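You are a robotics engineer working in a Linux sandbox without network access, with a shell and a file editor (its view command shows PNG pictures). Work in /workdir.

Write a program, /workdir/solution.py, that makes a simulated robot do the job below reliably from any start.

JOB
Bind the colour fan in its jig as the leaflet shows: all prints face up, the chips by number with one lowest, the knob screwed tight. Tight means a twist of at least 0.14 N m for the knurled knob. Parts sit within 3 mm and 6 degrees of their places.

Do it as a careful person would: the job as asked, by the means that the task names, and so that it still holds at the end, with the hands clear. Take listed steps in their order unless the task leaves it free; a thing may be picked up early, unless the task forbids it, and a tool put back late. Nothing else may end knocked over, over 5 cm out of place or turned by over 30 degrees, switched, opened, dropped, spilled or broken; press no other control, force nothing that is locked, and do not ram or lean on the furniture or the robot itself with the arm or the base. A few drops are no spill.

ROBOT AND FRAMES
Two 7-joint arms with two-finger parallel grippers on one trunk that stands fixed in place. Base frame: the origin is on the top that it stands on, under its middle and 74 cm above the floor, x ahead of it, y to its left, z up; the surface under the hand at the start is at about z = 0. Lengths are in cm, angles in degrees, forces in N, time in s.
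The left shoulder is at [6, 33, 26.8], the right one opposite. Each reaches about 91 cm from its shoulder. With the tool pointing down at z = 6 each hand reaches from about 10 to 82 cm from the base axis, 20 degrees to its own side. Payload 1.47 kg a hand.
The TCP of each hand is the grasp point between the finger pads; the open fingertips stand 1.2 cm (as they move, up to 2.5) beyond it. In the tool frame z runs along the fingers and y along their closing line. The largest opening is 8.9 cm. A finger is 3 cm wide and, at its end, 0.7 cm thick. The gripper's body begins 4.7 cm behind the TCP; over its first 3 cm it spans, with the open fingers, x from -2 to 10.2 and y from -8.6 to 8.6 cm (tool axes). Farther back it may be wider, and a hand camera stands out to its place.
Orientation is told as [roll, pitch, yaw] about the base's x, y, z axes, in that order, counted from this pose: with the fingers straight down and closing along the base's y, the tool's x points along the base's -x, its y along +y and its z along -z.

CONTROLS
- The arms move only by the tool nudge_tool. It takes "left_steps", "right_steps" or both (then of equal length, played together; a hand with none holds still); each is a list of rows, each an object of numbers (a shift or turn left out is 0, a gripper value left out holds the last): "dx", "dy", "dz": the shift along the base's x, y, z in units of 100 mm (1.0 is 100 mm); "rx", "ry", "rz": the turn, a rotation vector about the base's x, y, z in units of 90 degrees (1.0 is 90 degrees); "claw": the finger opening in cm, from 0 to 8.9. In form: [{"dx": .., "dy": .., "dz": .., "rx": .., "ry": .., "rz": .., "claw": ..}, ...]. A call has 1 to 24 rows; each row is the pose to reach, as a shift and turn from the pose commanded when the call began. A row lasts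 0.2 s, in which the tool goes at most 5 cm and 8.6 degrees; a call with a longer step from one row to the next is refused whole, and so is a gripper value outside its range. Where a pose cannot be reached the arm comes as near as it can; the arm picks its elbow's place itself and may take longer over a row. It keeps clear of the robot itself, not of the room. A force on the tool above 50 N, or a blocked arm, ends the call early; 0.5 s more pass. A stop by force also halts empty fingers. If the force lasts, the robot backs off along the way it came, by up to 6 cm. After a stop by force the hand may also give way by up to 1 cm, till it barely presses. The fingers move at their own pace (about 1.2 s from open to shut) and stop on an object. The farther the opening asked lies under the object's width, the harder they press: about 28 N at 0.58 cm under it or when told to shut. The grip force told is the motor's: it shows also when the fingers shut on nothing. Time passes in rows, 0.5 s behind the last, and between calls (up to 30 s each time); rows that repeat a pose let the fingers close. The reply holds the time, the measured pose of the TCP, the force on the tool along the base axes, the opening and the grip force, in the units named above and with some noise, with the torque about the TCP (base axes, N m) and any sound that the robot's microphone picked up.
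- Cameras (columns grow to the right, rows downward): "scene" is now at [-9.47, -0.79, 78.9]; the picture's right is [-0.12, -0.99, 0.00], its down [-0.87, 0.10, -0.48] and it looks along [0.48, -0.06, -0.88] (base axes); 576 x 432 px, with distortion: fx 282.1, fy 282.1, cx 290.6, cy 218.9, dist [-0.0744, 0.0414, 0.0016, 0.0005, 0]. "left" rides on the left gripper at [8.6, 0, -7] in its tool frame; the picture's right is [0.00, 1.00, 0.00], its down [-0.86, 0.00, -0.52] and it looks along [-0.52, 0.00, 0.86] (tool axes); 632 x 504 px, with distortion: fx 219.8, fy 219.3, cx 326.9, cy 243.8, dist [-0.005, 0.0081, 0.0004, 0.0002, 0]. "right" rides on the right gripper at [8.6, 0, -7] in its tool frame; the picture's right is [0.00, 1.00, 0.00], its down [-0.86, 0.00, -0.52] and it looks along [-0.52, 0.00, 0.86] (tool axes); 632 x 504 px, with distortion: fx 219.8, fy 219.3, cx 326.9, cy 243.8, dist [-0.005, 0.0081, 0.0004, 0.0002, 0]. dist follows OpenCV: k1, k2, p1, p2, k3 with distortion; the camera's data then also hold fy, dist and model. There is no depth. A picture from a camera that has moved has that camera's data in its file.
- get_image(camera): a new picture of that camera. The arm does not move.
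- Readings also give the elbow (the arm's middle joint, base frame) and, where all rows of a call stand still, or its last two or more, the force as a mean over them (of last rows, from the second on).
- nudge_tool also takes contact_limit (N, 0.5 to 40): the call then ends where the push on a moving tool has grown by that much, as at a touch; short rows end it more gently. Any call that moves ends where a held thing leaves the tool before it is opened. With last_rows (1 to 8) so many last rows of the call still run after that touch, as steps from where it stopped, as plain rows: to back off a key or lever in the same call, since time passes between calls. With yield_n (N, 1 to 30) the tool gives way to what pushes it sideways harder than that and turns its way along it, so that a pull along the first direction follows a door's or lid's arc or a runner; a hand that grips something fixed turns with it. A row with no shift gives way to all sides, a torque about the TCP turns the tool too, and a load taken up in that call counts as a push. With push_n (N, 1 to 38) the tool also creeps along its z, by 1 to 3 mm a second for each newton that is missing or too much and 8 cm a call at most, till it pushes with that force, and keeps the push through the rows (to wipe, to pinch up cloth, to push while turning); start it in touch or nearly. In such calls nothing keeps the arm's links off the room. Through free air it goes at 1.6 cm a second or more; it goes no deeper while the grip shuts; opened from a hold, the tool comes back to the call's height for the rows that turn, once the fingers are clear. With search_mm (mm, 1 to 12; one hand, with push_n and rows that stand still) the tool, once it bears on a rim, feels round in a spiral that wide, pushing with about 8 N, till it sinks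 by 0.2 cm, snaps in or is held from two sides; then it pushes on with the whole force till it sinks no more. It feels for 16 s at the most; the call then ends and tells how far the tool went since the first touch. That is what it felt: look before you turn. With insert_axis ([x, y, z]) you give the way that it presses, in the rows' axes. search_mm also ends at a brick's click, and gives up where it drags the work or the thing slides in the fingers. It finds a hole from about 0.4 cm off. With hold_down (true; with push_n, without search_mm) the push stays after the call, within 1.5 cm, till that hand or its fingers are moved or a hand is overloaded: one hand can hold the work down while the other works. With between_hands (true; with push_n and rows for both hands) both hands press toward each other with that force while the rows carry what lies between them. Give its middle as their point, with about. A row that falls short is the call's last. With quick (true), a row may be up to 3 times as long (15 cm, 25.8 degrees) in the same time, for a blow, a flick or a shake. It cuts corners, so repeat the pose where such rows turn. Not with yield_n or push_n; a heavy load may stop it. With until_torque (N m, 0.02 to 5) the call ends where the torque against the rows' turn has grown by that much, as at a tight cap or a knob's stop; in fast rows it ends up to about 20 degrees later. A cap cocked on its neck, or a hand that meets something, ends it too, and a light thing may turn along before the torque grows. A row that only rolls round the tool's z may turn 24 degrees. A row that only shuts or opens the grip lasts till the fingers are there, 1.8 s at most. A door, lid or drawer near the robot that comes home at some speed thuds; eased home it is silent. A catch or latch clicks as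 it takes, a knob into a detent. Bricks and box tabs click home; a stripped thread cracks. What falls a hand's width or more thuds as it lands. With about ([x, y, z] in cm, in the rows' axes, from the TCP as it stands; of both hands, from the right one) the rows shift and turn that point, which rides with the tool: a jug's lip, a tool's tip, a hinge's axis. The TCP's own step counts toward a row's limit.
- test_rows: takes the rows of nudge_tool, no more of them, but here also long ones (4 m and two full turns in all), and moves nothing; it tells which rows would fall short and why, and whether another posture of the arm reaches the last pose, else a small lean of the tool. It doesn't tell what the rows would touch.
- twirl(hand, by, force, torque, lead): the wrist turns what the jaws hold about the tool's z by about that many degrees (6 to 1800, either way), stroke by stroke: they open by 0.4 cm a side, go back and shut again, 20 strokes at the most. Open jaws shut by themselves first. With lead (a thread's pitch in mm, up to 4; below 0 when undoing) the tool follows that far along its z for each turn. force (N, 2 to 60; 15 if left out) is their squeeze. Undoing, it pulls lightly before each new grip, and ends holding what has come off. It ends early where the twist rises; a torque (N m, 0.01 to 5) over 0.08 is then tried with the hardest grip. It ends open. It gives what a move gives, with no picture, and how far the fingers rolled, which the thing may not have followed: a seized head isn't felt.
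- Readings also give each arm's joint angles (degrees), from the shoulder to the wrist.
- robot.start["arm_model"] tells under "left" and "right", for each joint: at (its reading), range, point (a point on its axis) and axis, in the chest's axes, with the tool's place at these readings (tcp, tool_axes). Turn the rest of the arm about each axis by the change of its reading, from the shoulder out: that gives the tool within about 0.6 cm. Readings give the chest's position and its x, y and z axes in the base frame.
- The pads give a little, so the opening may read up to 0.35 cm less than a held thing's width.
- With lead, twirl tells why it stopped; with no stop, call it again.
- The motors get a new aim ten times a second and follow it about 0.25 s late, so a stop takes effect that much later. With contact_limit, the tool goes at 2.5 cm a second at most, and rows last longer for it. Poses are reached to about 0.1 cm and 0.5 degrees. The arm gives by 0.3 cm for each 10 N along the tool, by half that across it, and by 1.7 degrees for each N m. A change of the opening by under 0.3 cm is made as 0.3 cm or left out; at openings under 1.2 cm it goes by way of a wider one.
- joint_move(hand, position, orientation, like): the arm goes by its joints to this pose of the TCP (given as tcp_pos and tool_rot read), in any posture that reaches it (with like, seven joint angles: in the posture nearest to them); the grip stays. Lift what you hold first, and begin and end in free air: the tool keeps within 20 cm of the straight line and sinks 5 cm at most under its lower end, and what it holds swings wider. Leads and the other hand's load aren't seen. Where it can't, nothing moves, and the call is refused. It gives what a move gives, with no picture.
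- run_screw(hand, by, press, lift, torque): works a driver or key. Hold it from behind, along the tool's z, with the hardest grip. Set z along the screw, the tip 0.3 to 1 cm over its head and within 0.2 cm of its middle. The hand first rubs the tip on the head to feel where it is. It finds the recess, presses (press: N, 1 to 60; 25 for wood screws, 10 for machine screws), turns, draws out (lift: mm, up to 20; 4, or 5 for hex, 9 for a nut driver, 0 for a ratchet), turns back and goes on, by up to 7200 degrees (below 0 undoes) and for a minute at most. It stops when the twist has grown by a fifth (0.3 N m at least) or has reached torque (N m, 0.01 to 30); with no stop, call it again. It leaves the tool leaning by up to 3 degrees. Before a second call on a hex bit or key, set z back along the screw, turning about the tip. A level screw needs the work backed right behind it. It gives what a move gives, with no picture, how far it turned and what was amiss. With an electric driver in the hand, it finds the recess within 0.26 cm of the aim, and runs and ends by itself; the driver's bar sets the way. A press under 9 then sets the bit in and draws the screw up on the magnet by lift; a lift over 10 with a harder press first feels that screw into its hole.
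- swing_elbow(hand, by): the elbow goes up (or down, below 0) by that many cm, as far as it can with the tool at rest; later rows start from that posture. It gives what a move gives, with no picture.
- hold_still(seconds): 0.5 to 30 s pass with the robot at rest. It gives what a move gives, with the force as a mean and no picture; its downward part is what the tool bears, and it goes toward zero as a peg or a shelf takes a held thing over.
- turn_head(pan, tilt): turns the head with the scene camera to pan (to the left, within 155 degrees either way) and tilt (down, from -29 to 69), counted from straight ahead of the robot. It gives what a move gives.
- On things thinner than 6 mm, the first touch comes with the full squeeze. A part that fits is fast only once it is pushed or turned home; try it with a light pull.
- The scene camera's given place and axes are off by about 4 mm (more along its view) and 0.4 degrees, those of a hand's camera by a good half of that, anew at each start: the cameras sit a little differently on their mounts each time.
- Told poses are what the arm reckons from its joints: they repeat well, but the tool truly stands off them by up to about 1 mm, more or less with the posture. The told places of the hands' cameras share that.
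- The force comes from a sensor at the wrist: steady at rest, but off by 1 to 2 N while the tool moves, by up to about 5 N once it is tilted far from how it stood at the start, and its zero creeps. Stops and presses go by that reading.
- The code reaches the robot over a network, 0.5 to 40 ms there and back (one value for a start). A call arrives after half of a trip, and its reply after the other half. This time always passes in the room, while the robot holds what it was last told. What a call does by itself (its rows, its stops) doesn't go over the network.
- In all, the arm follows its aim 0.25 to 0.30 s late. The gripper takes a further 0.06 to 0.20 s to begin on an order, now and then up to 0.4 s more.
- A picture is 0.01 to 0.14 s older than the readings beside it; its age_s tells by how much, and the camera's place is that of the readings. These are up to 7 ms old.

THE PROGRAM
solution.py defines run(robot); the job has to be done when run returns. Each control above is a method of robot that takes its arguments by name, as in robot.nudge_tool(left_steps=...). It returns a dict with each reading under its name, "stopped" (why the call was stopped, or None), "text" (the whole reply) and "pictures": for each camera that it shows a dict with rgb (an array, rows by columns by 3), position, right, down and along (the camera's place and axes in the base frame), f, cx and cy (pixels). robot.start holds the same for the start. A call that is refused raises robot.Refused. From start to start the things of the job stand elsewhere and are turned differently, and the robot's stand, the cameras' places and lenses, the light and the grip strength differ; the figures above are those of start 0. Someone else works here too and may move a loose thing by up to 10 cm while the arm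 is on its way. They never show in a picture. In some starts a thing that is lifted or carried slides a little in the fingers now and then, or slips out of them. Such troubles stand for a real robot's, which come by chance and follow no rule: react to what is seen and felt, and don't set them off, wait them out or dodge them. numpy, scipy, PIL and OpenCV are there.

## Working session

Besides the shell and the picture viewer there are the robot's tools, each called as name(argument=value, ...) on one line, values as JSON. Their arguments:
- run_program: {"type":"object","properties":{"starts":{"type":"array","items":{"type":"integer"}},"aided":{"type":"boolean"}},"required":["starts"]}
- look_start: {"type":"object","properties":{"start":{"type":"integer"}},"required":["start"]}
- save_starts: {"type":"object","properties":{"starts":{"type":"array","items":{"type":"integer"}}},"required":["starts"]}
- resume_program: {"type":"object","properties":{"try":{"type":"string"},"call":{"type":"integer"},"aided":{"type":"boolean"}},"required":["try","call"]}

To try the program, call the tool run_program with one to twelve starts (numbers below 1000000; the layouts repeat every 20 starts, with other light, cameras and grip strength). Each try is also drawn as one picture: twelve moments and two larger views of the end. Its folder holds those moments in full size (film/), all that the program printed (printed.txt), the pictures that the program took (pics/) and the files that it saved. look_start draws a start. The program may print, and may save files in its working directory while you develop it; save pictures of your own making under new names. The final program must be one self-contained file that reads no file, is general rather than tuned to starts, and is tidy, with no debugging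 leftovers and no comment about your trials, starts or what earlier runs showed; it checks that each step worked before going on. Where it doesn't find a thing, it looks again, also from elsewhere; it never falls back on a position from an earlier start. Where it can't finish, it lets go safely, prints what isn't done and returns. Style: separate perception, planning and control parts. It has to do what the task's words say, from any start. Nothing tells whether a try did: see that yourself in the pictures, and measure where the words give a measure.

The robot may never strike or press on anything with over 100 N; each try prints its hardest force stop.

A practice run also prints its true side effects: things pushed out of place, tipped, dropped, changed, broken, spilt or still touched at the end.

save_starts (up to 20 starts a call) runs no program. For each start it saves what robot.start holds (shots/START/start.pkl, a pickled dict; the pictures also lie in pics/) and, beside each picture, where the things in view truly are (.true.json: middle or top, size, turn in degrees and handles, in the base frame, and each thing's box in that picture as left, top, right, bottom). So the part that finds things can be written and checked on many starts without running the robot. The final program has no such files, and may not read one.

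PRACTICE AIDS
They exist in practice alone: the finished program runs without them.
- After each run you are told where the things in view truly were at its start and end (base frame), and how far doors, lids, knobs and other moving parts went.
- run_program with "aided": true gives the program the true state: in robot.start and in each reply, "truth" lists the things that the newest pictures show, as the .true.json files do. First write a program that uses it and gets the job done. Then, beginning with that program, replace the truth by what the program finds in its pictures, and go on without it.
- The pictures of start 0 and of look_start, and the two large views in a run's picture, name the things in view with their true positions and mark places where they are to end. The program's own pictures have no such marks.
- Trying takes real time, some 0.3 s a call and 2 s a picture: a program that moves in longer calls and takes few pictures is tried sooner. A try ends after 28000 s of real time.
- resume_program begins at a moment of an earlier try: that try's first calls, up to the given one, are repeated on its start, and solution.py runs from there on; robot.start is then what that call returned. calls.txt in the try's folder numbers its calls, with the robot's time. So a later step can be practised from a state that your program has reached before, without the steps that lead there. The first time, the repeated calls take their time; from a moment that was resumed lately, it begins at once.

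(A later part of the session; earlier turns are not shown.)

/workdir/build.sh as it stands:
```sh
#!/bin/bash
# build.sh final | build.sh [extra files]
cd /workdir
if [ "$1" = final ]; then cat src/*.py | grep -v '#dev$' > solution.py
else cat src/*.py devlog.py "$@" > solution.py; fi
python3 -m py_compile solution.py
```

```bash
cd /workdir && cat src/30_parts.py src/35_knob.py
```

```text
# =============================================================================
# Perception: the jig and the parts
# =============================================================================

def blueness(colours):
    """Low for wood, brass and yellow; about one for white and steel."""
    return (colours[..., 2] + 2.0) / (colours[..., 0] + 2.0)


def coolness(colours):
    """A shade that sets steel and grey paint off from wood, however they gleam."""
    return 250 * np.clip(blueness(colours), 0.55, 1.1)


def wooden_share(colours):
    red, green, blue = colours.T
    return float(np.mean((red > green) & (green > blue) & (blueness(colours) > 0.25) & (blueness(colours) < 0.93)))


def ring(radius, z=0.0, count=16):
    return Outline.arc(0, 0, z, radius, 0, count).points


def ramp(value, low, high):
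    return float(np.clip((value - low) / (high - low), 0, 1))


def correlation(a, b):
    a, b = a - a.mean(), b - b.mean()
    return float((a * b).sum() / max(np.linalg.norm(a) * np.linalg.norm(b), 1e-6))


def best_of(fits):
    return max(fits, key=lambda fit: fit[1], default=(None, 0.0))


def snapped(height, rests, reach):
    """The height of a known surface if one is close, else the height as measured."""
    rest = min(rests, key=lambda rest: abs(rest - height))
    return rest if abs(rest - height) < reach else height


class Jig:
    """Pose: on the table under the middle of the plate, x toward the guides."""

    name = "jig"
    outline = (Outline.rectangle(-7.5, 7.5, -5.5, 5.5, PLATE_TOP, 1.0, (30, 22))
               + Outline.line((3.6, -2.65), (4.85, -2.65), GUIDE_TOP, 5.0, 4)
               + Outline.line((4.85, 2.65), (3.6, 2.65), GUIDE_TOP, 5.0, 4))
    bed = (Outline.line((-3.0, -1.21), (5.2, -1.21), BED_TOP, 1.0, 14)
           + Outline.line((5.2, 1.21), (-3.0, 1.21), BED_TOP, 1.0, 14)
           + Outline.line((-5.2, -1.32), (-3.4, -1.32), BED_TOP, 1.0, 6)
           + Outline.line((-3.4, 1.32), (-5.2, 1.32), BED_TOP, 1.0, 6))
    empty = (outline + bed + Outline.line((5.22, -1.1), (5.22, 1.1), BED_TOP, 1.0, 6)
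             + Outline.line((-5.52, 1.2), (-5.52, -1.2), BED_TOP, 1.0, 6))
    mouth = bed + Outline.line((-3.37, 0.8), (-3.37, -0.8), BED_TOP, 0.5, 10)
    pattern = Pattern(17.5, 13.5, 0.4, WOOD, [(patch(-7.5, 7.5, -5.5, 5.5), PLATE_BLUE)], coolness)

    def guides_shown(self, view, pose):
        """Whether yellow stands where the guides should."""
        for side in (-1, 1):
            colours = view.colours(apply(pose, box((3.7, 4.2, 4.7), side * np.array([1.8, 2.3, 2.8]), (4, 5, 6))))
            if ((blueness(colours) < 0.62) & (colours[:, 1] > 0.75 * colours[:, 0])).sum() < 4:
                return False
        return True

    def fit(self, views, pose, doubt=0.3, tries=6):
        return fit_pose(views, self.outline, pose, (doubt, doubt, 0, 0, 0, 5 * doubt), tries=tries, enough=0.8)

    def calibrate(self, views, pose):
        """From views of the empty jig: the correction of the camera's pose, the jig's pose and the quality."""
        def predict(values, view):
            return self.empty.seen(view, pose @ level(*values[6:8], 0, values[8]), view.told @ offset(values[:6]))
        values = None
        for count in range(1, len(views) + 1):
            values, quality = fit_edges(views[:count], predict, (0.2,) * 3 + (0.3,) * 3 + (0.4, 0.4, 1.0),
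                                        (9, 6, 4, 3, 2), values)
        return offset(values[:6]), pose @ level(*values[6:8], 0, values[8]), quality

    def aim(self, view, pose):
        """The pose by the mouth of the pocket, in a picture that also shows the post over it."""
        return fit_pose([view], self.mouth, pose, (0.08, 0.08, 0, 0, 0, 0.2), (2.5, 2, 2))[0]

    def find(self, view):
        found = []
        for guess in self.pattern.search(view, PLATE_TOP, range(0, 180, 4), 4):
            for turn in (0, 180):
                pose, quality = self.fit([view], raised(guess, 0) @ level(0, 0, 0, turn))
                if self.guides_shown(view, pose):
                    found.append((pose, quality))
        return found


class Strip:
    """A chip or a cover. Pose: in the middle of the printed face, x away from the hole."""

    CELL = 0.15
    rests, sure, likely = (RAIL_TOP, RACK_TOP, TABLE_TOP), 0.7, 0.4
    body = (Outline.line((-4.1, -1.8), (5.1, -1.8), 0, 0.24, 16) + Outline.line((5.1, 1.8), (-4.1, 1.8), 0, 0.24, 16)
            + Outline.line((5.5, -1.4), (5.5, 1.4), 0, 0.24, 8) + Outline.line((-5.5, 0.6), (-5.5, -0.6), 0, 0.24, 3)
            + Outline.arc(-4.1, 0.4, 0, 1.4, 0.24, 6, 90, 180) + Outline.arc(-4.1, -0.4, 0, 1.4, 0.24, 6, 180, 270)
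            + Outline.arc(5.1, -1.4, 0, 0.4, 0.24, 2, 270, 360) + Outline.arc(5.1, 1.4, 0, 0.4, 0.24, 2, 0, 90)
            + Outline.arc(STRIP_HOLE_X, 0, 0, HOLE_WIDTH / 2, 0.24, 12, 360, 0))
    corners = box((-5.5, 5.5), (-1.8, 1.8), (0.0,))

    def __init__(self, name, thickness, colour, layers=(), outline=body, ink=None, ink_corner=None):
        """`ink` is the print in cells, from `ink_corner` toward -x (rows) and -y (columns)."""
        def face(x, y):
            return patch(-4.1, 5.5, -1.8, 1.8)(x, y) | (np.hypot(x + 4.1, np.maximum(abs(y) - 0.4, 0)) < 1.4)
        self.name, self.thickness, self.ink, self.ink_corner = name, thickness, ink, ink_corner
        self.outline = outline.grown(EDGE_BLOOM)
        self.pattern = Pattern(12.4, 5.0, 0.3, WOOD,
                               [(face, colour), (disc(HOLE_WIDTH, STRIP_HOLE_X), (60, 48, 36)), *layers])
        self.rivals = []

    @classmethod
    def in_order(cls):
        """Back cover, chips 1 to 12 and title cover."""
        rows = [row.split() for row in NUMBERS.split("\n") if row]
        label, stripe = (2.1, 5.1, -1.5, 1.5), (-2.65, 4.95, 0.55, 1.45)
        chips = []
        for k, colour in enumerate(CHIP_COLOURS):
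            cells = [[".+#".index(cell) / 2 for cell in row[k % 6]] for row in rows[k // 6 * 12:k // 6 * 12 + 12]]
            half = 0.45 if k < 9 else 0.75
            layers = [(patch(*label), PAPER), (patch(3.15, 4.9, -half, half), (105, 105, 105))]
            outline = cls.body if min(colour) > 200 else cls.body + Outline.rectangle(*label, 0, 0, (8, 8))
            chips.append(cls(f"chip {k + 1}", CHIP_THICKNESS, colour, layers, outline,
                             np.pad(cells, ((1, 0), (2, 2))), (5.025, 1.125)))
        for chip in chips:
            chip.rivals = chips
        title = cls("title cover", COVER_THICKNESS, CREAM, [(patch(*stripe), STRIPE_GREEN)],
                    cls.body + Outline.rectangle(*stripe, 0, 0, (10, 3)),
                    np.pad(np.ones((50, 6)), ((3, 2), (1, 4))), (5.3, 1.53))
        return [cls("back cover", COVER_THICKNESS, INK), *chips, title]

    def likeness(self, view, pose, play=0):
        """How well the face agrees with this strip's print, from 0 to 1."""
        if self.ink is None:
            return self.plainness(view, pose)
        xs, ys = (first - self.CELL * np.arange(-play, count + play)
                  for first, count in zip(self.ink_corner, self.ink.shape))
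        face, seen = view.flatten(pose, xs, ys)
        if seen.mean() < 0.7:
            return 0.0
        corner, along, across = view.project(apply(pose, [(4, 0, 0), (4 + self.CELL, 0, 0), (4, self.CELL, 0)]))
        blur = [0.8 / max(np.linalg.norm(step - corner), 0.2) for step in (across, along)]
        ink = cv2.GaussianBlur(self.ink, (0, 0), sigmaX=blur[0], sigmaY=blur[1], borderType=cv2.BORDER_REPLICATE)
        windows = [np.s_[i:i + ink.shape[0], j:j + ink.shape[1]] for i, j in np.ndindex(2 * play + 1, 2 * play + 1)]
        lightness = face[..., 0] if self.rivals else 2 * face[..., 0] - 1.7 * face[..., 1]
        return max(0.0, *(correlation(ink[seen[w]], -lightness[w][seen[w]]) for w in windows))

    @staticmethod
    def plainness(view, pose):
        """Near one for a dark, colourless face without print."""
        face, seen = view.flatten(pose, np.arange(-3.0, 5.1, 0.15), np.arange(-1.3, 1.31, 0.15))
        if seen.mean() < 0.6:
            return 0.0
        grey = face.mean(-1) / view.brightness
        printed = (grey - cv2.GaussianBlur(grey, (0, 0), 4))[seen].std()
        coloured = np.median(np.ptp(face[seen], axis=-1)) / view.brightness
        return ramp(printed, 0.12, 0.05) * ramp(coloured, 0.3, 0.15) * ramp(np.percentile(grey[seen], 20), 1.1, 0.7)

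    def fit(self, views, pose, spread, tries=1):
        """The quality is low if the print is that of another strip."""
        def judge(fitted):
            return ramp(self.likeness(views[-1], fitted), 0.2, 0.85)
        pose, quality = fit_pose(views, self.outline, pose, spread, tries=tries, judge=judge)
        if self.ink is None:
            turned = fit_pose(views, self.outline, pose @ level(0, 0, 0, 180), spread, tries=tries, judge=judge)
            pose, quality = max((pose, quality), turned, key=lambda fitted: fitted[1])
        if self.rivals:
            lead = self.likeness(views[-1], pose, 1) - max(rival.likeness(views[-1], pose, 1) for rival in self.rivals)
            quality *= ramp(lead, -0.04, -0.005)
        return pose, quality

    def find(self, view, rest):
        return [self.fit([view], guess, (0.2, 0.15, 0.15, 0, 0, 2), 3)
                for guess in self.pattern.search(view, rest + self.thickness, range(0, 360, 5), 4)]

    def refit(self, views, pose):
        pose, quality = self.fit(views, pose, (0.2, 0.25, 0.2, 1, 1.5, 2), 10)
        if tilt(pose) < 2.5:
            height = snapped(pose[2, 3] - self.thickness, self.rests, 0.14) + self.thickness
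            return self.fit(views, level(*pose[:2, 3], height, heading(pose)), (0.1, 0.1, 0, 0, 0, 1), 3)
        return pose, quality

    def in_hand(self, view, pose):
        fitted = self.fit([view], pose, (0.1, 0.04, 0.05, 0.5, 1, 0.4), 3)
        if fitted[1] < 0.8:
            return best_of([fitted, self.fit([view], pose, (0.6, 0.05, 0.3, 1, 6, 0.5), 24)])
        return fitted

    def seated(self, view, pose):
        return self.fit([view], pose, (0.08, 0.05, 0.08, 0.5, 1, 0.5), 4)


class SmallPart:
    """A part too small for one picture to tell its height."""

    sure, likely = 0.65, 0.45

    def survey(self, views, pose):
        """The pose by pictures from several sides, on whichever surface they agree on."""
        fitted = self.refit(views, pose)
        if fitted[1] > 0.75:
            return fitted
        guesses = [guess for rest in self.rests for guess, quality in self.find(views[-1], rest)
                   if quality > self.likely and distance(guess, pose) < 4]
        return best_of([fitted, *(self.refit(views, guess) for guess in guesses)])

    def refit(self, views, pose):
        pose, quality = self.fit(views, pose, (0.15, 0.15, 0, 0, 0, 4), 4)
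        return pose, quality * max(self.likeness(view, pose) for view in views)

    def in_hand(self, view, pose):
        return self.fit([view], pose, (0.15, 0.03, 0.05, 0.5, 1, 2), 4)

    def seated(self, view, pose):
        return self.fit([view], pose, (0.08, 0.08, 0.05, 1, 1, 2), 3)


class Washer(SmallPart):
    """Pose: in the middle of the upper face."""

    name = "washer"
    rests = WASHER_REST, RACK_TOP, TABLE_TOP
    look_height = 8.0
    outline = (Outline.arc(0, 0, 0, WASHER_WIDTH / 2, WASHER_THICKNESS, 24)
               + Outline.arc(0, 0, 0, HOLE_WIDTH / 2, WASHER_THICKNESS, 12, 360, 0))
    pattern = Pattern(3.4, 3.4, 0.15, WOOD, [(disc(WASHER_WIDTH), PAPER), (disc(HOLE_WIDTH), WOOD)])

    def likeness(self, view, pose):
        """How clearly a white ring stands out from what is around it."""
        hole, face, around = (view.colours(apply(pose, ring(radius))) for radius in (0.2, 0.78, 1.5))
        if min(len(hole), len(face), len(around)) < 8:
            return 0.0
        brighter = np.percentile(face.min(-1), 15) / max(np.percentile(around.min(-1), 65), np.median(hole.min(-1)))
        return (ramp(brighter, 1.0, 1.4) * ramp(np.median(face.min(-1) / face.max(-1)), 0.5, 0.7)
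                * ramp(wooden_share(around), 0.3, 0.6))

    def fit(self, views, pose, spread, tries=1):
        return fit_pose(views, self.outline, pose, np.r_[spread[:5], 0], (4, 3, 2, 2), tries)

    def find(self, view, rest):
        fits = [self.fit([view], guess, (0.2, 0.2, 0, 0, 0, 0))
                for guess in self.pattern.search(view, rest + WASHER_THICKNESS, [0], 6)]
        return [(pose, quality * self.likeness(view, pose)) for pose, quality in fits]


class Post(SmallPart):
    """Pose: under the middle of the head, z along the shank."""

    name = "post"
    rests = RACK_TOP, TABLE_TOP
    look_height = 11.0
    outline = (Outline.rectangle(-0.8, 0.8, -0.8, 0.8, POST_HEAD_HEIGHT, POST_HEAD_HEIGHT, (7, 7)).with_feet()
               + Outline.flanks(1.2, 4.2, POST_WIDTH / 2, 5) + Outline.flanks(4.65, 5.2, 0.28, 3)
               + Outline.arc(0, 0, POST_LENGTH, 0.2, 0, 6))
    pattern = Pattern(3.2, 3.2, 0.15, WOOD, [(patch(-0.8, 0.8, -0.8, 0.8), STEEL)], coolness)

    def likeness(self, view, pose):
        """How clearly steel shows at the head and at the tip, with wood around the head."""
        head = view.colours(apply(pose, box((-0.6, 0.6), (-0.6, 0.6), (POST_HEAD_HEIGHT,))))
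        tip = view.colours(apply(pose, np.outer(np.linspace(4.6, 5.4, 5), UP)))
        around = view.colours(apply(pose, ring(1.7)))
        if len(head) < 2 or len(tip) < 3 or len(around) < 6:
            return 0.0
        ground = np.percentile(blueness(around), 60)
        return (ramp(np.median(blueness(head)) / ground, 1.0, 1.2) * ramp(np.median(blueness(tip)) / ground, 1.0, 1.2)
                * ramp(wooden_share(around), 0.5, 0.8))

    def fit(self, views, pose, spread, tries=1):
        return fit_pose(views, self.outline, pose, spread, (4, 3, 2, 2), tries, enough=0.8)

    def in_hand(self, view, pose):
        """The two edges of the head's wall lie close together, so the search keeps near each guess."""
        return fit_pose([view], self.outline, pose, (0.12, 0.03, 0.03, 0.5, 1.5, 2), (2, 2, 1.5), 8, enough=0.85)

    def find(self, view, rest):
        fits = [self.fit([view], raised(guess, rest), (0.15, 0.15, 0, 0, 0, 8), 3)
                for guess in self.pattern.search(view, rest + POST_HEAD_HEIGHT, range(0, 90, 15), 12)]
        return [(pose, quality * self.likeness(view, pose)) for pose, quality in fits]


class Knob:
    """Pose: in the middle of the knob, z toward its closed top. It is told by its silhouette."""

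    name = "knob"
    rests, sure, likely = (RACK_TOP, TABLE_TOP), 0.65, 0.45
    look_height = 7.5
    hull = np.vstack([ring(radius, z, 28) for radius, z in
                      ((1.12, -KNOB_HEIGHT / 2), (1.21, -0.5), (1.21, 0.46), (1.13, 0.6), (0.9, KNOB_HEIGHT / 2))])
    bearings = ring(1.0, count=32)[:, :2]

    def silhouette(self, view, pose):
        """The bearings in which the blob near a pose shows its own edge, and how far it reaches in them."""
        centre = view.project(pose[:3, 3])
        size = KNOB_WIDTH * view.focal[0] / np.linalg.norm(pose[:3, 3] - view.eye)
        near = [blob for blob in view.brass if np.linalg.norm(blob.mean(0) - centre) < size]
        blob = max(near, key=len, default=np.zeros((1, 2)))
        tips = blob[(blob @ self.bearings.T).argmax(0)]
        own = view.shows(tips + 2.5 * self.bearings) & bool(near)
        return self.bearings[own], np.sum(tips * self.bearings, -1)[own] + 0.2

    def fit(self, views, pose, spread):
        """Refines a pose by a shift (base axes) and a tilt; the quality is low if the shapes differ."""
        silhouettes = [self.silhouette(view, pose) for view in views]
        if min(len(bearings) for bearings, _ in silhouettes) < 8:
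            return pose, 0.0
        # A shift or a swelling of a whole silhouette tells less than its shape does.
        common = [np.c_[bearings, np.ones(len(bearings))] for bearings, _ in silhouettes]
        weights = [np.eye(len(modes)) - 0.8 * modes @ np.linalg.pinv(modes) for modes in common]

        def moved(values):
            return shifted(pose, values[:3]) @ frame(axes=spin(*values[3:]))

        def misses(values):
            points = apply(moved(values), self.hull)
            return np.concatenate([weight @ ((view.project(points) @ bearings.T).max(0) - reach)
                                   for view, (bearings, reach), weight in zip(views, silhouettes, weights)])
        spread = np.array(spread, float)
        values = least_squares(lambda v: np.r_[misses(v), 0.4 * v / spread], np.zeros(5), x_scale=spread,
                               loss="soft_l1", f_scale=0.7, max_nfev=15).x
        pixel = np.mean([np.linalg.norm(pose[:3, 3] - view.eye) / view.focal[0] for view in views])
        return moved(values), ramp(np.abs(misses(values)).mean() * pixel, 0.13, 0.0)

    def hollowness(self, views, pose):
        """How clearly the hole shows in the lower face (above 0) or fails to (below 0)."""
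        votes = 0.0
        for view in views:
            face = self.fit([view], pose, (0.3, 0.3, 0.3, 1, 1))[0] @ frame((0, 0, -KNOB_HEIGHT / 2))
            facing = -face[:3, 2] @ unit(view.eye - face[:3, 3])
            hole, rim = (np.log(view.colours(apply(face, np.vstack([ring(radius) for radius in radii])))[:, 1] + 3)
                         for radii in ((0.12, 0.25, 0.38), (0.75,)))
            if facing > 0.3 and len(hole) > 30 and len(rim) > 10:
                darkness = np.percentile(rim, 20) - np.percentile(hole, 10) + 0.6 * hole.std()
                votes += facing * np.clip((darkness - 0.21) / 0.1, -1, 1)
        return votes

    def orient(self, views, pose):
        """The pose with the axis that the silhouettes tell, and the top at the end without a hole."""
        axes = [spin(z=bearing) @ spin(y=slope) for slope, step in ((5, 360), (45, 90), (85, 60))
                for bearing in range(0, 180 if slope > 80 else 360, step)]
        fits = [self.fit(views, frame(pose[:3, 3], axis), (0.5, 0.5, 0.5, 40, 40)) for axis in axes]
        best, quality = best_of(fits)
        ends = best, best @ frame(axes=spin(x=180))
        return max(ends, key=lambda end: self.hollowness(views, end) + 0.2 * end[:3, 2] @ pose[:3, 2]), quality

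    def find(self, view, rest):
        found = []
        for blob in view.brass:
            centre = view.on_plane(blob.mean(0), rest + KNOB_HEIGHT / 2)
            radius = np.linalg.norm(view.project(apply(frame(centre), self.hull)) - blob.mean(0), axis=-1).max()
            if 0.3 < cv2.contourArea(blob.astype(np.float32)) / (np.pi * radius ** 2) < 1.3:
                found.append(self.orient([view], frame(centre)))
        return found

    def underside(self, pose):
        return float(apply(pose, self.hull)[:, 2].min())

    def survey(self, views, pose):
        """The pose by pictures from several sides, set on the surface beneath it."""
        pose, quality = self.orient(views, pose)
        if tilt(pose) < 10:
            pose = frame(pose[:3, 3])
        return shifted(pose, UP * (snapped(self.underside(pose), self.rests, 0.4) - self.underside(pose))), quality

    def refit(self, views, pose):
        doubt = 0.1 if tilt(pose) < 1 else 6
        return self.fit(views, pose, (0.3, 0.3, 0.01, doubt, doubt))

    def in_hand(self, view, pose):
        return self.fit([view], pose, (0.2, 0.2, 0.02, 0.5, 0.5))

    def seated(self, view, pose):
        return self.fit([view], pose, (0.05, 0.05, 0.3, 0.5, 0.5))
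```

```bash
cd /workdir && cat src/50_arm.py src/55_plan.py src/70_hand.py devlog.py
```

```text
# =============================================================================
# Planning: postures, paths and grasps
# =============================================================================

class Arm:
    """The kinematics of one arm."""

    def __init__(self, model, chest):
        self.rest = np.array(model["at"], float)
        self.limits = np.array(model["range"], float)
        self.points = apply(chest, model["point"])
        self.axes = unit(np.array(model["axis"]) @ chest[:3, :3].T)
        u, _, vt = np.linalg.svd(np.array(model["tool_axes"]).T)
        self.tool = chest @ frame(model["tcp"], u @ vt)
        self.shoulder = self.points[0]

    def chain(self, angles):
        """The tool's pose, and a point and the direction of each joint's axis."""
        moved, points, axes = np.eye(4), [], []
        for point, axis, change in zip(self.points, self.axes, angles - self.rest):
            points.append(apply(moved, point))
            axes.append(moved[:3, :3] @ axis)
            turn = spin(*(axis * change))
            moved = moved @ frame(point - turn @ point, turn)
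        return moved @ self.tool, np.array(points), np.array(axes)

    def approach(self, angles, pose, rounds, free=slice(None)):
        """The least change of the free joints that brings the tool to a pose, and the miss."""
        angles = np.array(angles, float)
        for _ in range(rounds):
            tool, points, axes = self.chain(angles)
            miss = np.r_[pose[:3, 3] - tool[:3, 3], 20 * np.radians(turn_between(tool, pose))]
            slopes = np.r_[np.cross(axes, tool[:3, 3] - points).T, 20 * axes.T][:, free]
            step = np.degrees(slopes.T @ np.linalg.solve(slopes @ slopes.T + 0.05 * np.eye(6), miss))
            angles[free] += step * min(1.0, 25 / max(np.abs(step).max(), 1e-6))
        return angles, distance(self.chain(angles)[0], pose)

    def twist(self, pose):
        """How far the camera's side of the tool is turned from straight out."""
        return wrapped(heading(pose) - bearing(pose[:3, 3] - self.shoulder))

    def posture(self, pose, swivel=0.0):
        """Joint angles for a pose with the elbow up, or None."""
        sense = self.axes[0, 2]
        seed = [sense * bearing(pose[:3, 3] - self.shoulder), -10, swivel, 130, 0, 55, -sense * self.twist(pose)]
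        angles, miss = self.approach(seed, pose, 9, [0, 1, 3, 4, 5, 6])
        angles[6] = wrapped(angles[6])
        return angles if miss < 0.2 else None

    def follow(self, angles, poses):
        """The postures that the arm takes along a path of poses, or None."""
        postures = []
        for pose in poses:
            angles, miss = self.approach(angles, pose, 2)
            if miss > 0.5:
                return None
            postures.append(angles)
        return postures

    def slack(self, angles):
        """The degrees left to the nearest joint limit."""
        return float(min((angles - self.limits[:, 0]).min(), (self.limits[:, 1] - angles).min()))

    def left_extent(self, angles):
        """How far to the left the arm's housings reach."""
        _, points, axes = self.chain(angles)
        caps = [points[k, 1] + max(0, 14.3 * axes[k, 1]) + 4.4 * np.sqrt(1 - axes[k, 1] ** 2) for k in (1, 3)]
        return max(*caps, points[6, 1] + 6)


def path_through(start, waypoints, stride, swing):
    """Poses along straight legs, at most `stride` cm and `swing` degrees apart."""
    poses = []
    for goal in waypoints:
        count = max(distance(start, goal) / stride, np.linalg.norm(turn_between(start, goal)) / swing)
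        count = max(int(np.ceil(count - 1e-6)), 1)
        poses += [between(start, goal, (k + 1) / count) for k in range(count)]
        start = goal
    return poses


def lattice(*spans, step=1.0):
    return box(*(np.linspace(low, high, int(np.ceil(abs(high - low) / step)) + 1) for low, high in spans))


class Room:
    """What stands in the way of the grippers, and the ways that keep clear of it."""

    def __init__(self, jig):
        self.jig = jig
        self.stack_top = BED_TOP
        self.post_top = BED_TOP

    def blocks(self):
        """Boxes as (frame, lowest corner, highest corner), with their margins."""
        leaflet = self.jig @ frame((LEAFLET_X, 0, 0), spin(y=30))
        return [(self.jig, (3.35, -2.9, 0), (5.1, 2.9, GUIDE_TOP + 0.3)),
                (self.jig, (-5.8, -1.8, 0), (5.3, 1.8, self.stack_top - 0.15)),
                (self.jig, (POCKET_X - 0.6, -0.6, 0), (POCKET_X + 0.6, 0.6, self.post_top)),
                (leaflet, (-1.5, -21.5, -2), (12, 25, 32))]

    def is_clear(self, tool, opening):
        half, tip = opening / 2, fingertip_depth(opening)
        finger = np.vstack([lattice((-1.5, 1.5), (half, half + 0.7), (tip - 3.7, tip)),
                            lattice((-1.5, 1.5), (half + 0.2, half + 2.6), (tip - 5.4, tip - 3.3))])
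        body = apply(tool, np.vstack([lattice((-2, 3.75), (-half - 4.2, half + 4.2), (-7.7, -4.7)),
                                      lattice((3.75, 10.5), (-2.5, 2.5), (-10.5, -4.7)),
                                      lattice((-4, 4), (-5, 5), (-26, -8), step=2.0)]))
        points = np.vstack([body, apply(tool, finger), apply(tool, finger * (1, -1, 1))])
        return body[:, 2].min() > RAIL_TOP + 0.8 and np.hypot(*body.T[:2]).min() > TRUNK_RADIUS and not any(
            ((local > low) & (local < high)).all(-1).any()
            for pose, low, high in self.blocks() for local in [apply(inverse(pose), points)])

    def way(self, arm, start, goal, height, opening):
        """Up, across and down: round the leaflet, and turning the way that does not wind up the wrist."""
        first, last = aloft(start, height), aloft(goal, height)
        middle = between(first, last, 0.5)
        if abs(wrapped(arm.twist(middle) - (arm.twist(first) + arm.twist(last)) / 2)) > 90:
            middle = frame(middle[:3, 3], spin(z=180) @ middle[:3, :3])
        for bow in (0, 4, 8, 12):
            way = [first, shifted(middle, -bow * self.jig[:3, 0]), last, goal]
            if all(self.is_clear(pose, opening) for pose in path_through(first, way[1:3], 4.0, 15.0)):
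                break
        return way

    def allows(self, arm, angles, waypoints, opening):
        """Whether the arm can go from a posture straight through the waypoints."""
        poses = path_through(arm.chain(angles)[0], waypoints, 4.0, 15.0)
        postures = arm.follow(angles, poses)
        return (postures is not None
                and all(arm.slack(q) > JOINT_SLACK and arm.left_extent(q) < LEFT_LIMIT for q in postures)
                and all(self.is_clear(pose, opening) for pose in poses))

    def posture_for(self, arm, waypoints, opening):
        """A posture at travel height from which the arm can go through the waypoints, or None."""
        if all(self.is_clear(pose, opening) for pose in waypoints):
            for swivel in (30, 15, 45) if arm.shoulder[1] > 0 else (0, -25):
                angles = arm.posture(aloft(waypoints[0]), swivel)
                if angles is not None and self.allows(arm, angles, waypoints, opening):
                    return angles
        return None

    def swing_is_clear(self, arm, start, end, opening):
        return all(self.is_clear(arm.chain(angles)[0], opening) for angles in np.linspace(start, end, 16)[1:-1])

    def spots(self):
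        """Places on the table between the jig and the leaflet, where a part may be put down."""
        return apply(self.jig, [(12.5, 0, 0), (12.5, -4, 0), (12.5, 4, 0)])


def aloft(pose, height=TRAVEL_HEIGHT):
    return raised(pose, max(pose[2, 3], height))


def pinch(point, yaw=0.0, lean=0.0):
    """The tool's pose with the fingertips' middle over a point and their lowest corner level with it."""
    axes = tool_axes(yaw, lean)
    return frame(point + UP * PAD_WIDTH / 2 * abs(np.sin(np.radians(lean))) - PAD_TIP * axes[:, 2], axes)


def fingertip_height(tool):
    return float(apply(tool, box((-PAD_WIDTH / 2, PAD_WIDTH / 2), (0,), (PAD_TIP,)))[:, 2].min())


def yaws_near(yaw, step):
    return [yaw + turn for turn in sorted(range(step - 180, 181, step), key=abs)]


class Step:
    """How one part is taken and where it goes.

    `base` is the height of the part's pose over its underside, `seat` that of its underside in
    the jig and `entry` that of the first thing it has to pass on its way down. `probes` are the
    shifts with which it is offered, one after the other.
    """

    probes = 0.2 * np.array([(0, 0), (0, 0), (1, 0), (-1, 0), (0, 1), (0, -1)])

    def __init__(self, part, width, base, seat, entry=POST_TOP, x=POCKET_X):
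        self.part, self.width, self.base, self.seat, self.entry, self.x = part, width, base, seat, entry, x
        self.opening = width + 1.5

    def place(self, jig, underside):
        return jig @ level(self.x, 0, underside + self.base)


class StripStep(Step):
    def __init__(self, strip, seat):
        super().__init__(strip, STRIP_WIDTH, strip.thickness, seat, x=STRIP_X)

    def grasps(self, pose, attempt):
        """Pairs of the part's pose and the tool's pose in it, the best first."""
        for along, turn, lean in product(np.roll((0.5, -0.7, 1.7), -attempt), (0, 180), (0, 12, 20, 28, -15)):
            yield pose, pinch((along, 0, -self.base - 0.15 - 0.012 * abs(lean)), turn, lean)


class PostStep(Step):
    probes = 0.1 * np.array([(0, 0), (0, 0), (1, 0), (-1, 0), (0, 1), (0, -1), (1, 1), (-1, -1), (1, -1), (-1, 1),
                             (2, 0), (-2, 0)])

    def __init__(self):
        super().__init__(Post(), POST_WIDTH, 0.0, POCKET_FLOOR, BED_TOP)
        self.opening = 3.0

    def grasps(self, pose, attempt):
        for lean, yaw in product((0, 15), yaws_near(wrapped(heading(pose), 90), 90)):
            yield level(*pose[:3, 3], yaw), pinch((0, 0, 2.5), 0, lean)


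class RoundStep(Step):
    """The washer or the knob. `reach` is the height of the fingertips over its underside."""

    def __init__(self, part, width, base, seat, reach):
        super().__init__(part, width, base, seat)
        self.reach = reach

    def grasps(self, pose, attempt):
        for yaw in np.roll(yaws_near(0, 30), -attempt):
            yield level(*pose[:3, 3], yaw), pinch((0, 0, self.reach - self.base))


def assembly_steps():
    steps, height = [PostStep()], BED_TOP
    for strip in Strip.in_order():
        steps.append(StripStep(strip, height))
        height += strip.thickness
    return steps + [RoundStep(Washer(), WASHER_WIDTH, WASHER_THICKNESS, height, -0.1),
                    RoundStep(Knob(), KNOB_WIDTH, KNOB_HEIGHT / 2, height + WASHER_THICKNESS, 0.25)]


def knob_turns(pose, spots):
    """Pairs of tool poses, to take the knob and to let it go, that turn its top upward.

    The hand takes it leaning one way and lets it go leaning the other; it then tips onto the
    nearest face. One that lies upside down comes to lie on its side first.
    """
    slope, ground = tilt(pose), Knob().underside(pose)
    overturned = slope > 135
    lean, aside = (22, -0.2) if overturned else (12, 0.95)
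    yaws = yaws_near(0, 30) if slope > 168 else [bearing(pose[:3, 2])]
    for spot, last_yaw, yaw in product(spots, (90, -90, 60, -60, 120, -120, 0, 180), yaws):
        tips = np.r_[pose[:2, 3], ground + 0.15] + spin(z=yaw) @ (aside, 0, 0)
        take = pinch(tips, yaw, lean)
        leave = frame(axes=tool_axes(last_yaw, max(lean - slope, -58)))
        knob = leave @ inverse(take) @ pose
        lift = -min(Knob().underside(knob), fingertip_height(leave))
        yield take, shifted(leave, np.r_[spot[:2] - knob[:2, 3], lift])


# =============================================================================
# Control: one hand
# =============================================================================

class Mishap(Exception):
    """Something went wrong that another attempt may set right."""


class Unfinished(Exception):
    """The job cannot be finished."""


class Hand:
    """An arm with its gripper and camera. `readings` is shared and always the newest.

    `held` is the pose of the held part in the tool frame, `jig` the jig's pose as this arm finds it.
    """

    def __init__(self, robot, side, readings):
        self.robot, self.side, self.readings = robot, side, readings
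        chest = frame(readings["chest position"], np.array(readings["chest axes"]).T)
        self.arm = Arm(readings["arm_model"][side], chest)
        self.camera = inverse(self.pose) @ View(readings["pictures"][side]).told
        self.mount = np.eye(4)
        self.jig = self.held = self.held_width = self.taken_at = None

    def read(self, name):
        return np.array(self.readings[f"{self.side}_{name}"], float)

    @property
    def pose(self):
        turn = Rotation.from_euler("xyz", self.read("tool_rot"), degrees=True).as_matrix()
        return frame(self.read("tcp_pos"), turn @ TOOL_DOWN)

    @property
    def opening(self):
        return float(self.read("finger_gap"))

    @property
    def angles(self):
        return self.read("joint angles")

    def call(self, control, **arguments):
        reply = getattr(self.robot, control)(**arguments)
        self.readings.update(reply)
        return reply

    def look(self):
        view = View(self.robot.get_image(camera=self.side)["pictures"][self.side], self.mount)
        return view.ride_on(view.told @ inverse(self.camera), self.opening)

    def move(self, *waypoints, stride=3.5, **options):
        """Goes straight through the waypoints; returns why it was stopped, or None."""
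        poses = path_through(self.pose, waypoints, stride, 8.0)
        poses.append(poses[-1])
        for first in range(0, len(poses), 24):
            start = self.pose
            rows = [dict(zip(("dx", "dy", "dz", "rx", "ry", "rz"),
                             np.r_[(pose[:3, 3] - start[:3, 3]) / 10, turn_between(start, pose) / 90].tolist()))
                    for pose in poses[first:first + 24]]
            stopped = self.call("nudge_tool", **{f"{self.side}_steps": rows}, **options)["stopped"]
            if self.held is not None and not self.holds():
                raise Mishap("it slipped out of the fingers")
            if stopped:
                return stopped
        return None

    def is_at(self, pose, within):
        return distance(self.pose, pose) < within and np.linalg.norm(turn_between(self.pose, pose)) < 6 * within

    def go(self, *waypoints):
        """A move through free air."""
        if all(self.is_at(pose, 0.15) for pose in waypoints):
            return
        for way in (waypoints, waypoints[-1:]):
            if self.move(*way):
                raise Mishap(f"the {self.side} hand was stopped on its way")
            if self.is_at(waypoints[-1], 0.5):
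                return
        raise Mishap(f"the {self.side} hand fell short of its place")

    def press(self, *waypoints, stride=0.12, force=3):
        """A slow move that ends at a touch; tells whether it did."""
        return bool(self.move(*waypoints, stride=stride, contact_limit=force))

    def swing_to(self, pose, angles):
        """Goes by the joints to a pose, in the posture given."""
        if self.is_at(pose, 0.5) and np.abs(self.angles - angles).max() < 5:
            return
        turn = Rotation.from_matrix(pose[:3, :3] @ TOOL_DOWN).as_euler("xyz", degrees=True)
        if self.call("joint_move", hand=self.side, position=pose[:3, 3].tolist(),
                     orientation=turn.tolist(), like=angles.tolist())["stopped"]:
            raise Mishap(f"the {self.side} arm was stopped on its way")

    def set_opening(self, opening):
        if abs(opening - self.opening) > 0.15:
            self.call("nudge_tool", **{f"{self.side}_steps": [{"claw": float(opening)}, {}]})

    def grip(self, pose, width):
        """Shuts on the part at a pose, which the fingers centre between them."""
        self.set_opening(width - 0.45 if width > 1.5 else 0.0)
        self.held_width, self.taken_at = width, pose
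        if not self.holds():
            self.set_opening(max(self.opening, width) + 1.2)
            raise Mishap("the fingers did not get hold of it")
        self.held = inverse(self.pose) @ pose
        self.held[1, 3] = 0.0

    def holds(self):
        return abs(self.opening - self.held_width) < 0.25 and self.read("finger_force") > 3

    def release(self, opening):
        self.held = None
        self.set_opening(opening)


# ---- development only ----
import pickle as _pk, time as _tm
_LOG=open('log.txt','w')
def log(*a):
    print(*[P(x) if getattr(x,'shape',0)==(4,4) else np.round(x,2).tolist() if isinstance(x,(np.ndarray,float)) else x for x in a],file=_LOG,flush=True)
def P(pose):
    return '(%.2f %.2f %.2f | %s)'%(*pose[:3,3],' '.join('%.1f'%a for a in Rotation.from_matrix(pose[:3,:3]).as_euler('xyz',degrees=True)))
_N=[0,0]
_call0=Hand.call
def _call(self,control,**a):
    _N[0]+=1
    try: r=_call0(self,control,**a)
    except self.robot.Refused as e:
        log('  #%d'%_N[0],self.side,control,'REFUSED',str(e)[:300]); raise
    s=self.side
    extra=[l for l in r['text'].split('\n') if not l.startswith(('left_','right_','clock','chest','head pan','left joints','right joints','stopped in'))]
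    log('  #%d'%_N[0],s[0],control[:5],{k:v for k,v in a.items() if not k.endswith('steps') and k not in('like','hand','position','orientation')} or '','t',r['clock'],*r[s+'_tcp_pos'],'|',*r[s+'_tool_rot'],'F',*r[s+'_force'],'Tz',r[s+'_wrist_torque'][2],'gap',r[s+'_finger_gap'],r[s+'_finger_force'],'q',*np.round(r[s+'_joint angles']).astype(int).tolist(),'STOP' if r['stopped'] else '',(r['stopped'] or '').replace('the force on the tool changed by as much as was asked','TOUCH').replace("; the commanded pose now lies on the row's line, as far along as the tool got",'')[:200],' '.join(extra)[:400])
    return r
Hand.call=_call
_look0=Hand.look
def _look(self,name=''):
    _N[0]+=1; _N[1]+=1
    v=_look0(self); v.number=_N[1]
    d={k:x for k,x in v.__dict__.items() if k not in('pixels','rgb','free','findings')}; d['png']=cv2.imencode('.png',v.rgb)[1]; d['opening']=self.opening; d['side']=self.side
    _pk.dump(d,open('v%03d.pkl'%_N[1],'wb')); log('  #%d'%_N[0],'look',self.side,'v%03d'%_N[1],name)
    return v
Hand.look=_look
def resumed(robot,s):
    rd=_pk.load(open(f'/workdir/shots/{s}/start.pkl','rb')); L,R=Hand(robot,'left',rd),Hand(robot,'right',rd)
    log('start keys',list(robot.start.keys())); R.call('hold_still',seconds=0.5)
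    return L,R

_run0=run
def run(robot):
    import traceback
    t=_tm.process_time()
    try: _run0(robot)
    except Exception: print(traceback.format_exc()[-900:])
    print('cpu %.0f calls %d looks %d'%(_tm.process_time()-t,_N[0],_N[1]))

import os as _os
def checkpoint(job):
    _pk.dump(dict(done=job.done,room=job.room.__dict__,busy=job.busy and job.busy.side,hands={h.side:(h.mount,h.jig,h.camera) for h in (job.left,job.right)},call=_N[0]),open('ck%02d.pkl'%job.done,'wb'))
def resume_from(folder,done,start):
    """Replaces Job's start by a saved state."""
    def init(self,robot):
        self.robot=robot; self.readings=_pk.load(open(f'/workdir/shots/{start}/start.pkl','rb'))
        self.left,self.right=(Hand(robot,s,self.readings) for s in('left','right'))
        ck=_pk.load(open(f'/workdir/runs/{folder}/ck{done:02d}.pkl','rb'))
        self.steps=assembly_steps(); self.done=ck['done']; self.overviews={}
        self.room=Room(ck['room']['jig']); self.room.__dict__.update(ck['room'])
        for h in (self.left,self.right): h.mount,h.jig,h.camera=ck['hands'][h.side]
        self.busy=ck['busy'] and getattr(self,ck['busy'])
        self.readings.update({k:v for k,v in robot.start.items() if k!='arm_model'}); self.right.call('hold_still',seconds=0.5)
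    Job.__init__=init; Job.prepare=lambda self:None
```

```bash
cd /workdir && ./build.sh && cat hl.sh sl.sh st.py edit.py dev.py && nproc
```

```text
#!/bin/bash
# hl.sh run start from-pattern to-pattern [cols]
f=$(ls -d runs/$1*_start$2)/log.txt
sed -E 's/ q -?[0-9]+ -?[0-9]+ -?[0-9]+ -?[0-9]+ -?[0-9]+ -?[0-9]+ -?[0-9]+//; s/\{.contact_limit.: 3\}/CL/; s/ Tz [-0-9.]+//; s/ +/ /g; s/stopped in row//; s/\((left|right) hand\)//; s/; the commanded pose is now the measured one//' $f | awk -v p="$3" -v e="$4" 'on&&e!=""&&index($0,e){exit} index($0,p){on=1} on' | cut -c1-${5:-170}
#!/bin/bash
# sl.sh run start [from-pattern] [lines]: short log
f=$(ls -d runs/$1*_start$2)/log.txt
sed -E 's/ q -?[0-9]+ -?[0-9]+ -?[0-9]+ -?[0-9]+ -?[0-9]+ -?[0-9]+ -?[0-9]+//; s/\{.contact_limit.: 3\}/CL/; s/ +/ /g' $f | awk -v p="$3" 'index($0,p){on=1} on' | head -${4:-60} | cut -c1-${5:-190}
import re,sys,glob,numpy as np
for f in sorted(glob.glob(f'runs/{sys.argv[1]}*/log.txt')):
    part=''; out=[]; Q={}
    for l in open(f):
        if l.startswith('====='): part=l[10:].strip()
        a=list(map(float,re.findall(r'-?\d+\.\d+',l)))
        kind='strip' if 'chip' in part or 'cover' in part else part
        if l.startswith(('gauge','check','confirm')): Q.setdefault(l.split()[0]+':'+kind,[]).append(a[-1])
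        if l.startswith('gauge') and (max(abs(a[0]),abs(a[1]),abs(a[2]))>0.25 or max(map(abs,a[3:6]))>2): out.append(f'{part} {l.strip()}')
        if l.startswith('check') and (max(abs(a[0]),abs(a[1]),abs(a[2]))>0.3 or max(map(abs,a[3:6]))>2): out.append(f'{part} {l.strip()}')
        if l.startswith('insert') and 'short' in l:
            s=float(re.search(r'short (-?[\d.]+)',l).group(1))
            if s>0.2 and not (part=='knob' and s<0.95): out.append(f'{part} {l.strip()}')
        if 'STOP' in l and not re.search('TOUCH|torque asked',l) or 'REFUSED' in l or 'out of reach' in l: out.append(part+' '+re.sub(r' F .* (STOP|REFUSED)',r' \1',l.strip())[:170])
    print(f.split('/')[1],'minq',' '.join(f'{k}={min(v):.2f}' for k,v in Q.items() if min(v)<0.75))
    for o in out[:12]: print('    ',o)
def sub(f,a,b,n=1):
    f='src/'+f if not f.startswith(('src','dev')) else f
    s=open(f).read(); assert s.count(a)>=1,(f,a); open(f,'w').write(s.replace(a,b) if n==0 else s.replace(a,b,n))
def cut(f,a,b,new):
    f='src/'+f if not f.startswith(('src','dev')) else f
    s=open(f).read(); i=s.index(a); j=s.index(b,i+1) if b else len(s); open(f,'w').write(s[:i]+new+s[j:])
import glob,pickle,json,sys,time,os
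exec(''.join(open(f).read() for f in sorted(glob.glob('/workdir/src/*.py'))))
from tools_montage import montage
from tr import truth
np.set_printoptions(precision=2,suppress=True,linewidth=160)
def _tool(d,h): return frame(d[h+'_tcp_pos'],Rotation.from_euler('xyz',d[h+'_tool_rot'],degrees=True).as_matrix()@TOOL_DOWN)
_c, _s = np.cos(np.radians(31.13)), np.sin(np.radians(31.13))
CAM0 = np.array([[0, -_c, -_s, 8.57], [1, 0, 0, 0], [0, -_s, _c, -7.06], [0, 0, 0, 1]])
def exv(run,n,mount=None,gap=8.89):
    d=pickle.load(open(f'runs/{run}/ex_{n}.pkl','rb')); h,p=list(d['pictures'].items())[0]
    v=View(p,mount)
    if 'last' in d: return v.ride_on(_tool(d['last'],h),d['last'][h+'_finger_gap'],7)
    return v.ride_on(v.told@inverse(CAM0),gap,8)
def stv(s,h):
    d=pickle.load(open(f'shots/{s}/start.pkl','rb')); v=View(d['pictures'][h])
    return v if h=='scene' else v.ride_on(_tool(d,h),8.89,8)
def rv(run,n,mount=None):
    run=glob.glob(f'runs/{run}*')[0]
    d=pickle.load(open(f'{run}/v{n:03d}.pkl','rb')); v=View.__new__(View); v.__dict__.update(d)
    v.rgb=cv2.imdecode(d['png'],1); v.pixels=v.rgb.astype(np.float32); v.free=np.ones(v.rgb.shape[:2],np.uint8)
    v.findings={}; v.brightness=float(np.median(v.pixels[:300:4, ::4]))
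    if mount is not None: v.pose=v.told@mount
    return v.ride_on(v.tool,d['opening'])
def P(pose):
    return '(%.2f %.2f %.2f | %s)'%(*pose[:3,3],' '.join('%.1f'%a for a in Rotation.from_matrix(pose[:3,:3]).as_euler('xyz',degrees=True)))
def draw(view,pix=(),sc=1,crop=None,mask=False,at=None):
    im=view.rgb[...,::-1].copy()
    if mask: im[view.free==0,2]=200
    o=np.zeros(2)
    if crop is not None:
        crop=np.array(crop)
        c=(np.vstack(pix).mean(0) if at is None else np.array(at)).round().astype(int); o=np.maximum(c-crop,0); im=im[o[1]:o[1]+2*crop[1],o[0]:o[0]+2*crop[0]]
        if im.size==0: im=np.zeros((2*crop[1],2*crop[0],3),np.uint8)
    im=cv2.resize(im,None,fx=sc,fy=sc,interpolation=cv2.INTER_CUBIC)
    for k,Q in enumerate(pix):
        for p in Q:
            q=((p-o+0.5)*sc-0.5).round().astype(int)
            if 0<=q[0]<im.shape[1] and 0<=q[1]<im.shape[0]: cv2.circle(im,tuple(map(int,q)),1 if sc>1.5 else 0,[(0,255,0),(255,0,255),(0,255,255),(255,255,0)][k%4],-1)
    return im
def label(im,t): cv2.putText(im,str(t),(3,14),0,0.5,(0,0,0),3); cv2.putText(im,str(t),(3,14),0,0.5,(0,255,255),1); return im
def grid(view,pose,x0,x1,y0,y1,ppc,step=0.5,gamma=1):
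    xs=np.arange(x1,x0,-1/ppc);ys=np.arange(y1,y0,-1/ppc)
    im=view.flatten(pose,xs,ys)[0][...,::-1]; im=(255*(im/255)**gamma).astype(np.uint8).copy()
    for x in np.arange(np.ceil(x0/step)*step,x1,step):
        r=int(round((x1-x)*ppc)); cv2.line(im,(0,r),(10,r),(0,255,0),1); cv2.putText(im,f'{x:g}',(12,r+4),0,0.35,(0,255,0),1)
    for y in np.arange(np.ceil(y0/step)*step,y1,step):
        r=int(round((y1-y)*ppc)); cv2.line(im,(r,0),(r,10),(0,255,0),1); cv2.putText(im,f'{y:g}',(r-10,22),0,0.35,(0,255,0),1)
    return im

COL='red orange yellow green teal blue purple pink brown grey silver white'.split()
TN=['back cover']+[c+' chip' for c in COL]+['title cover']
2
```

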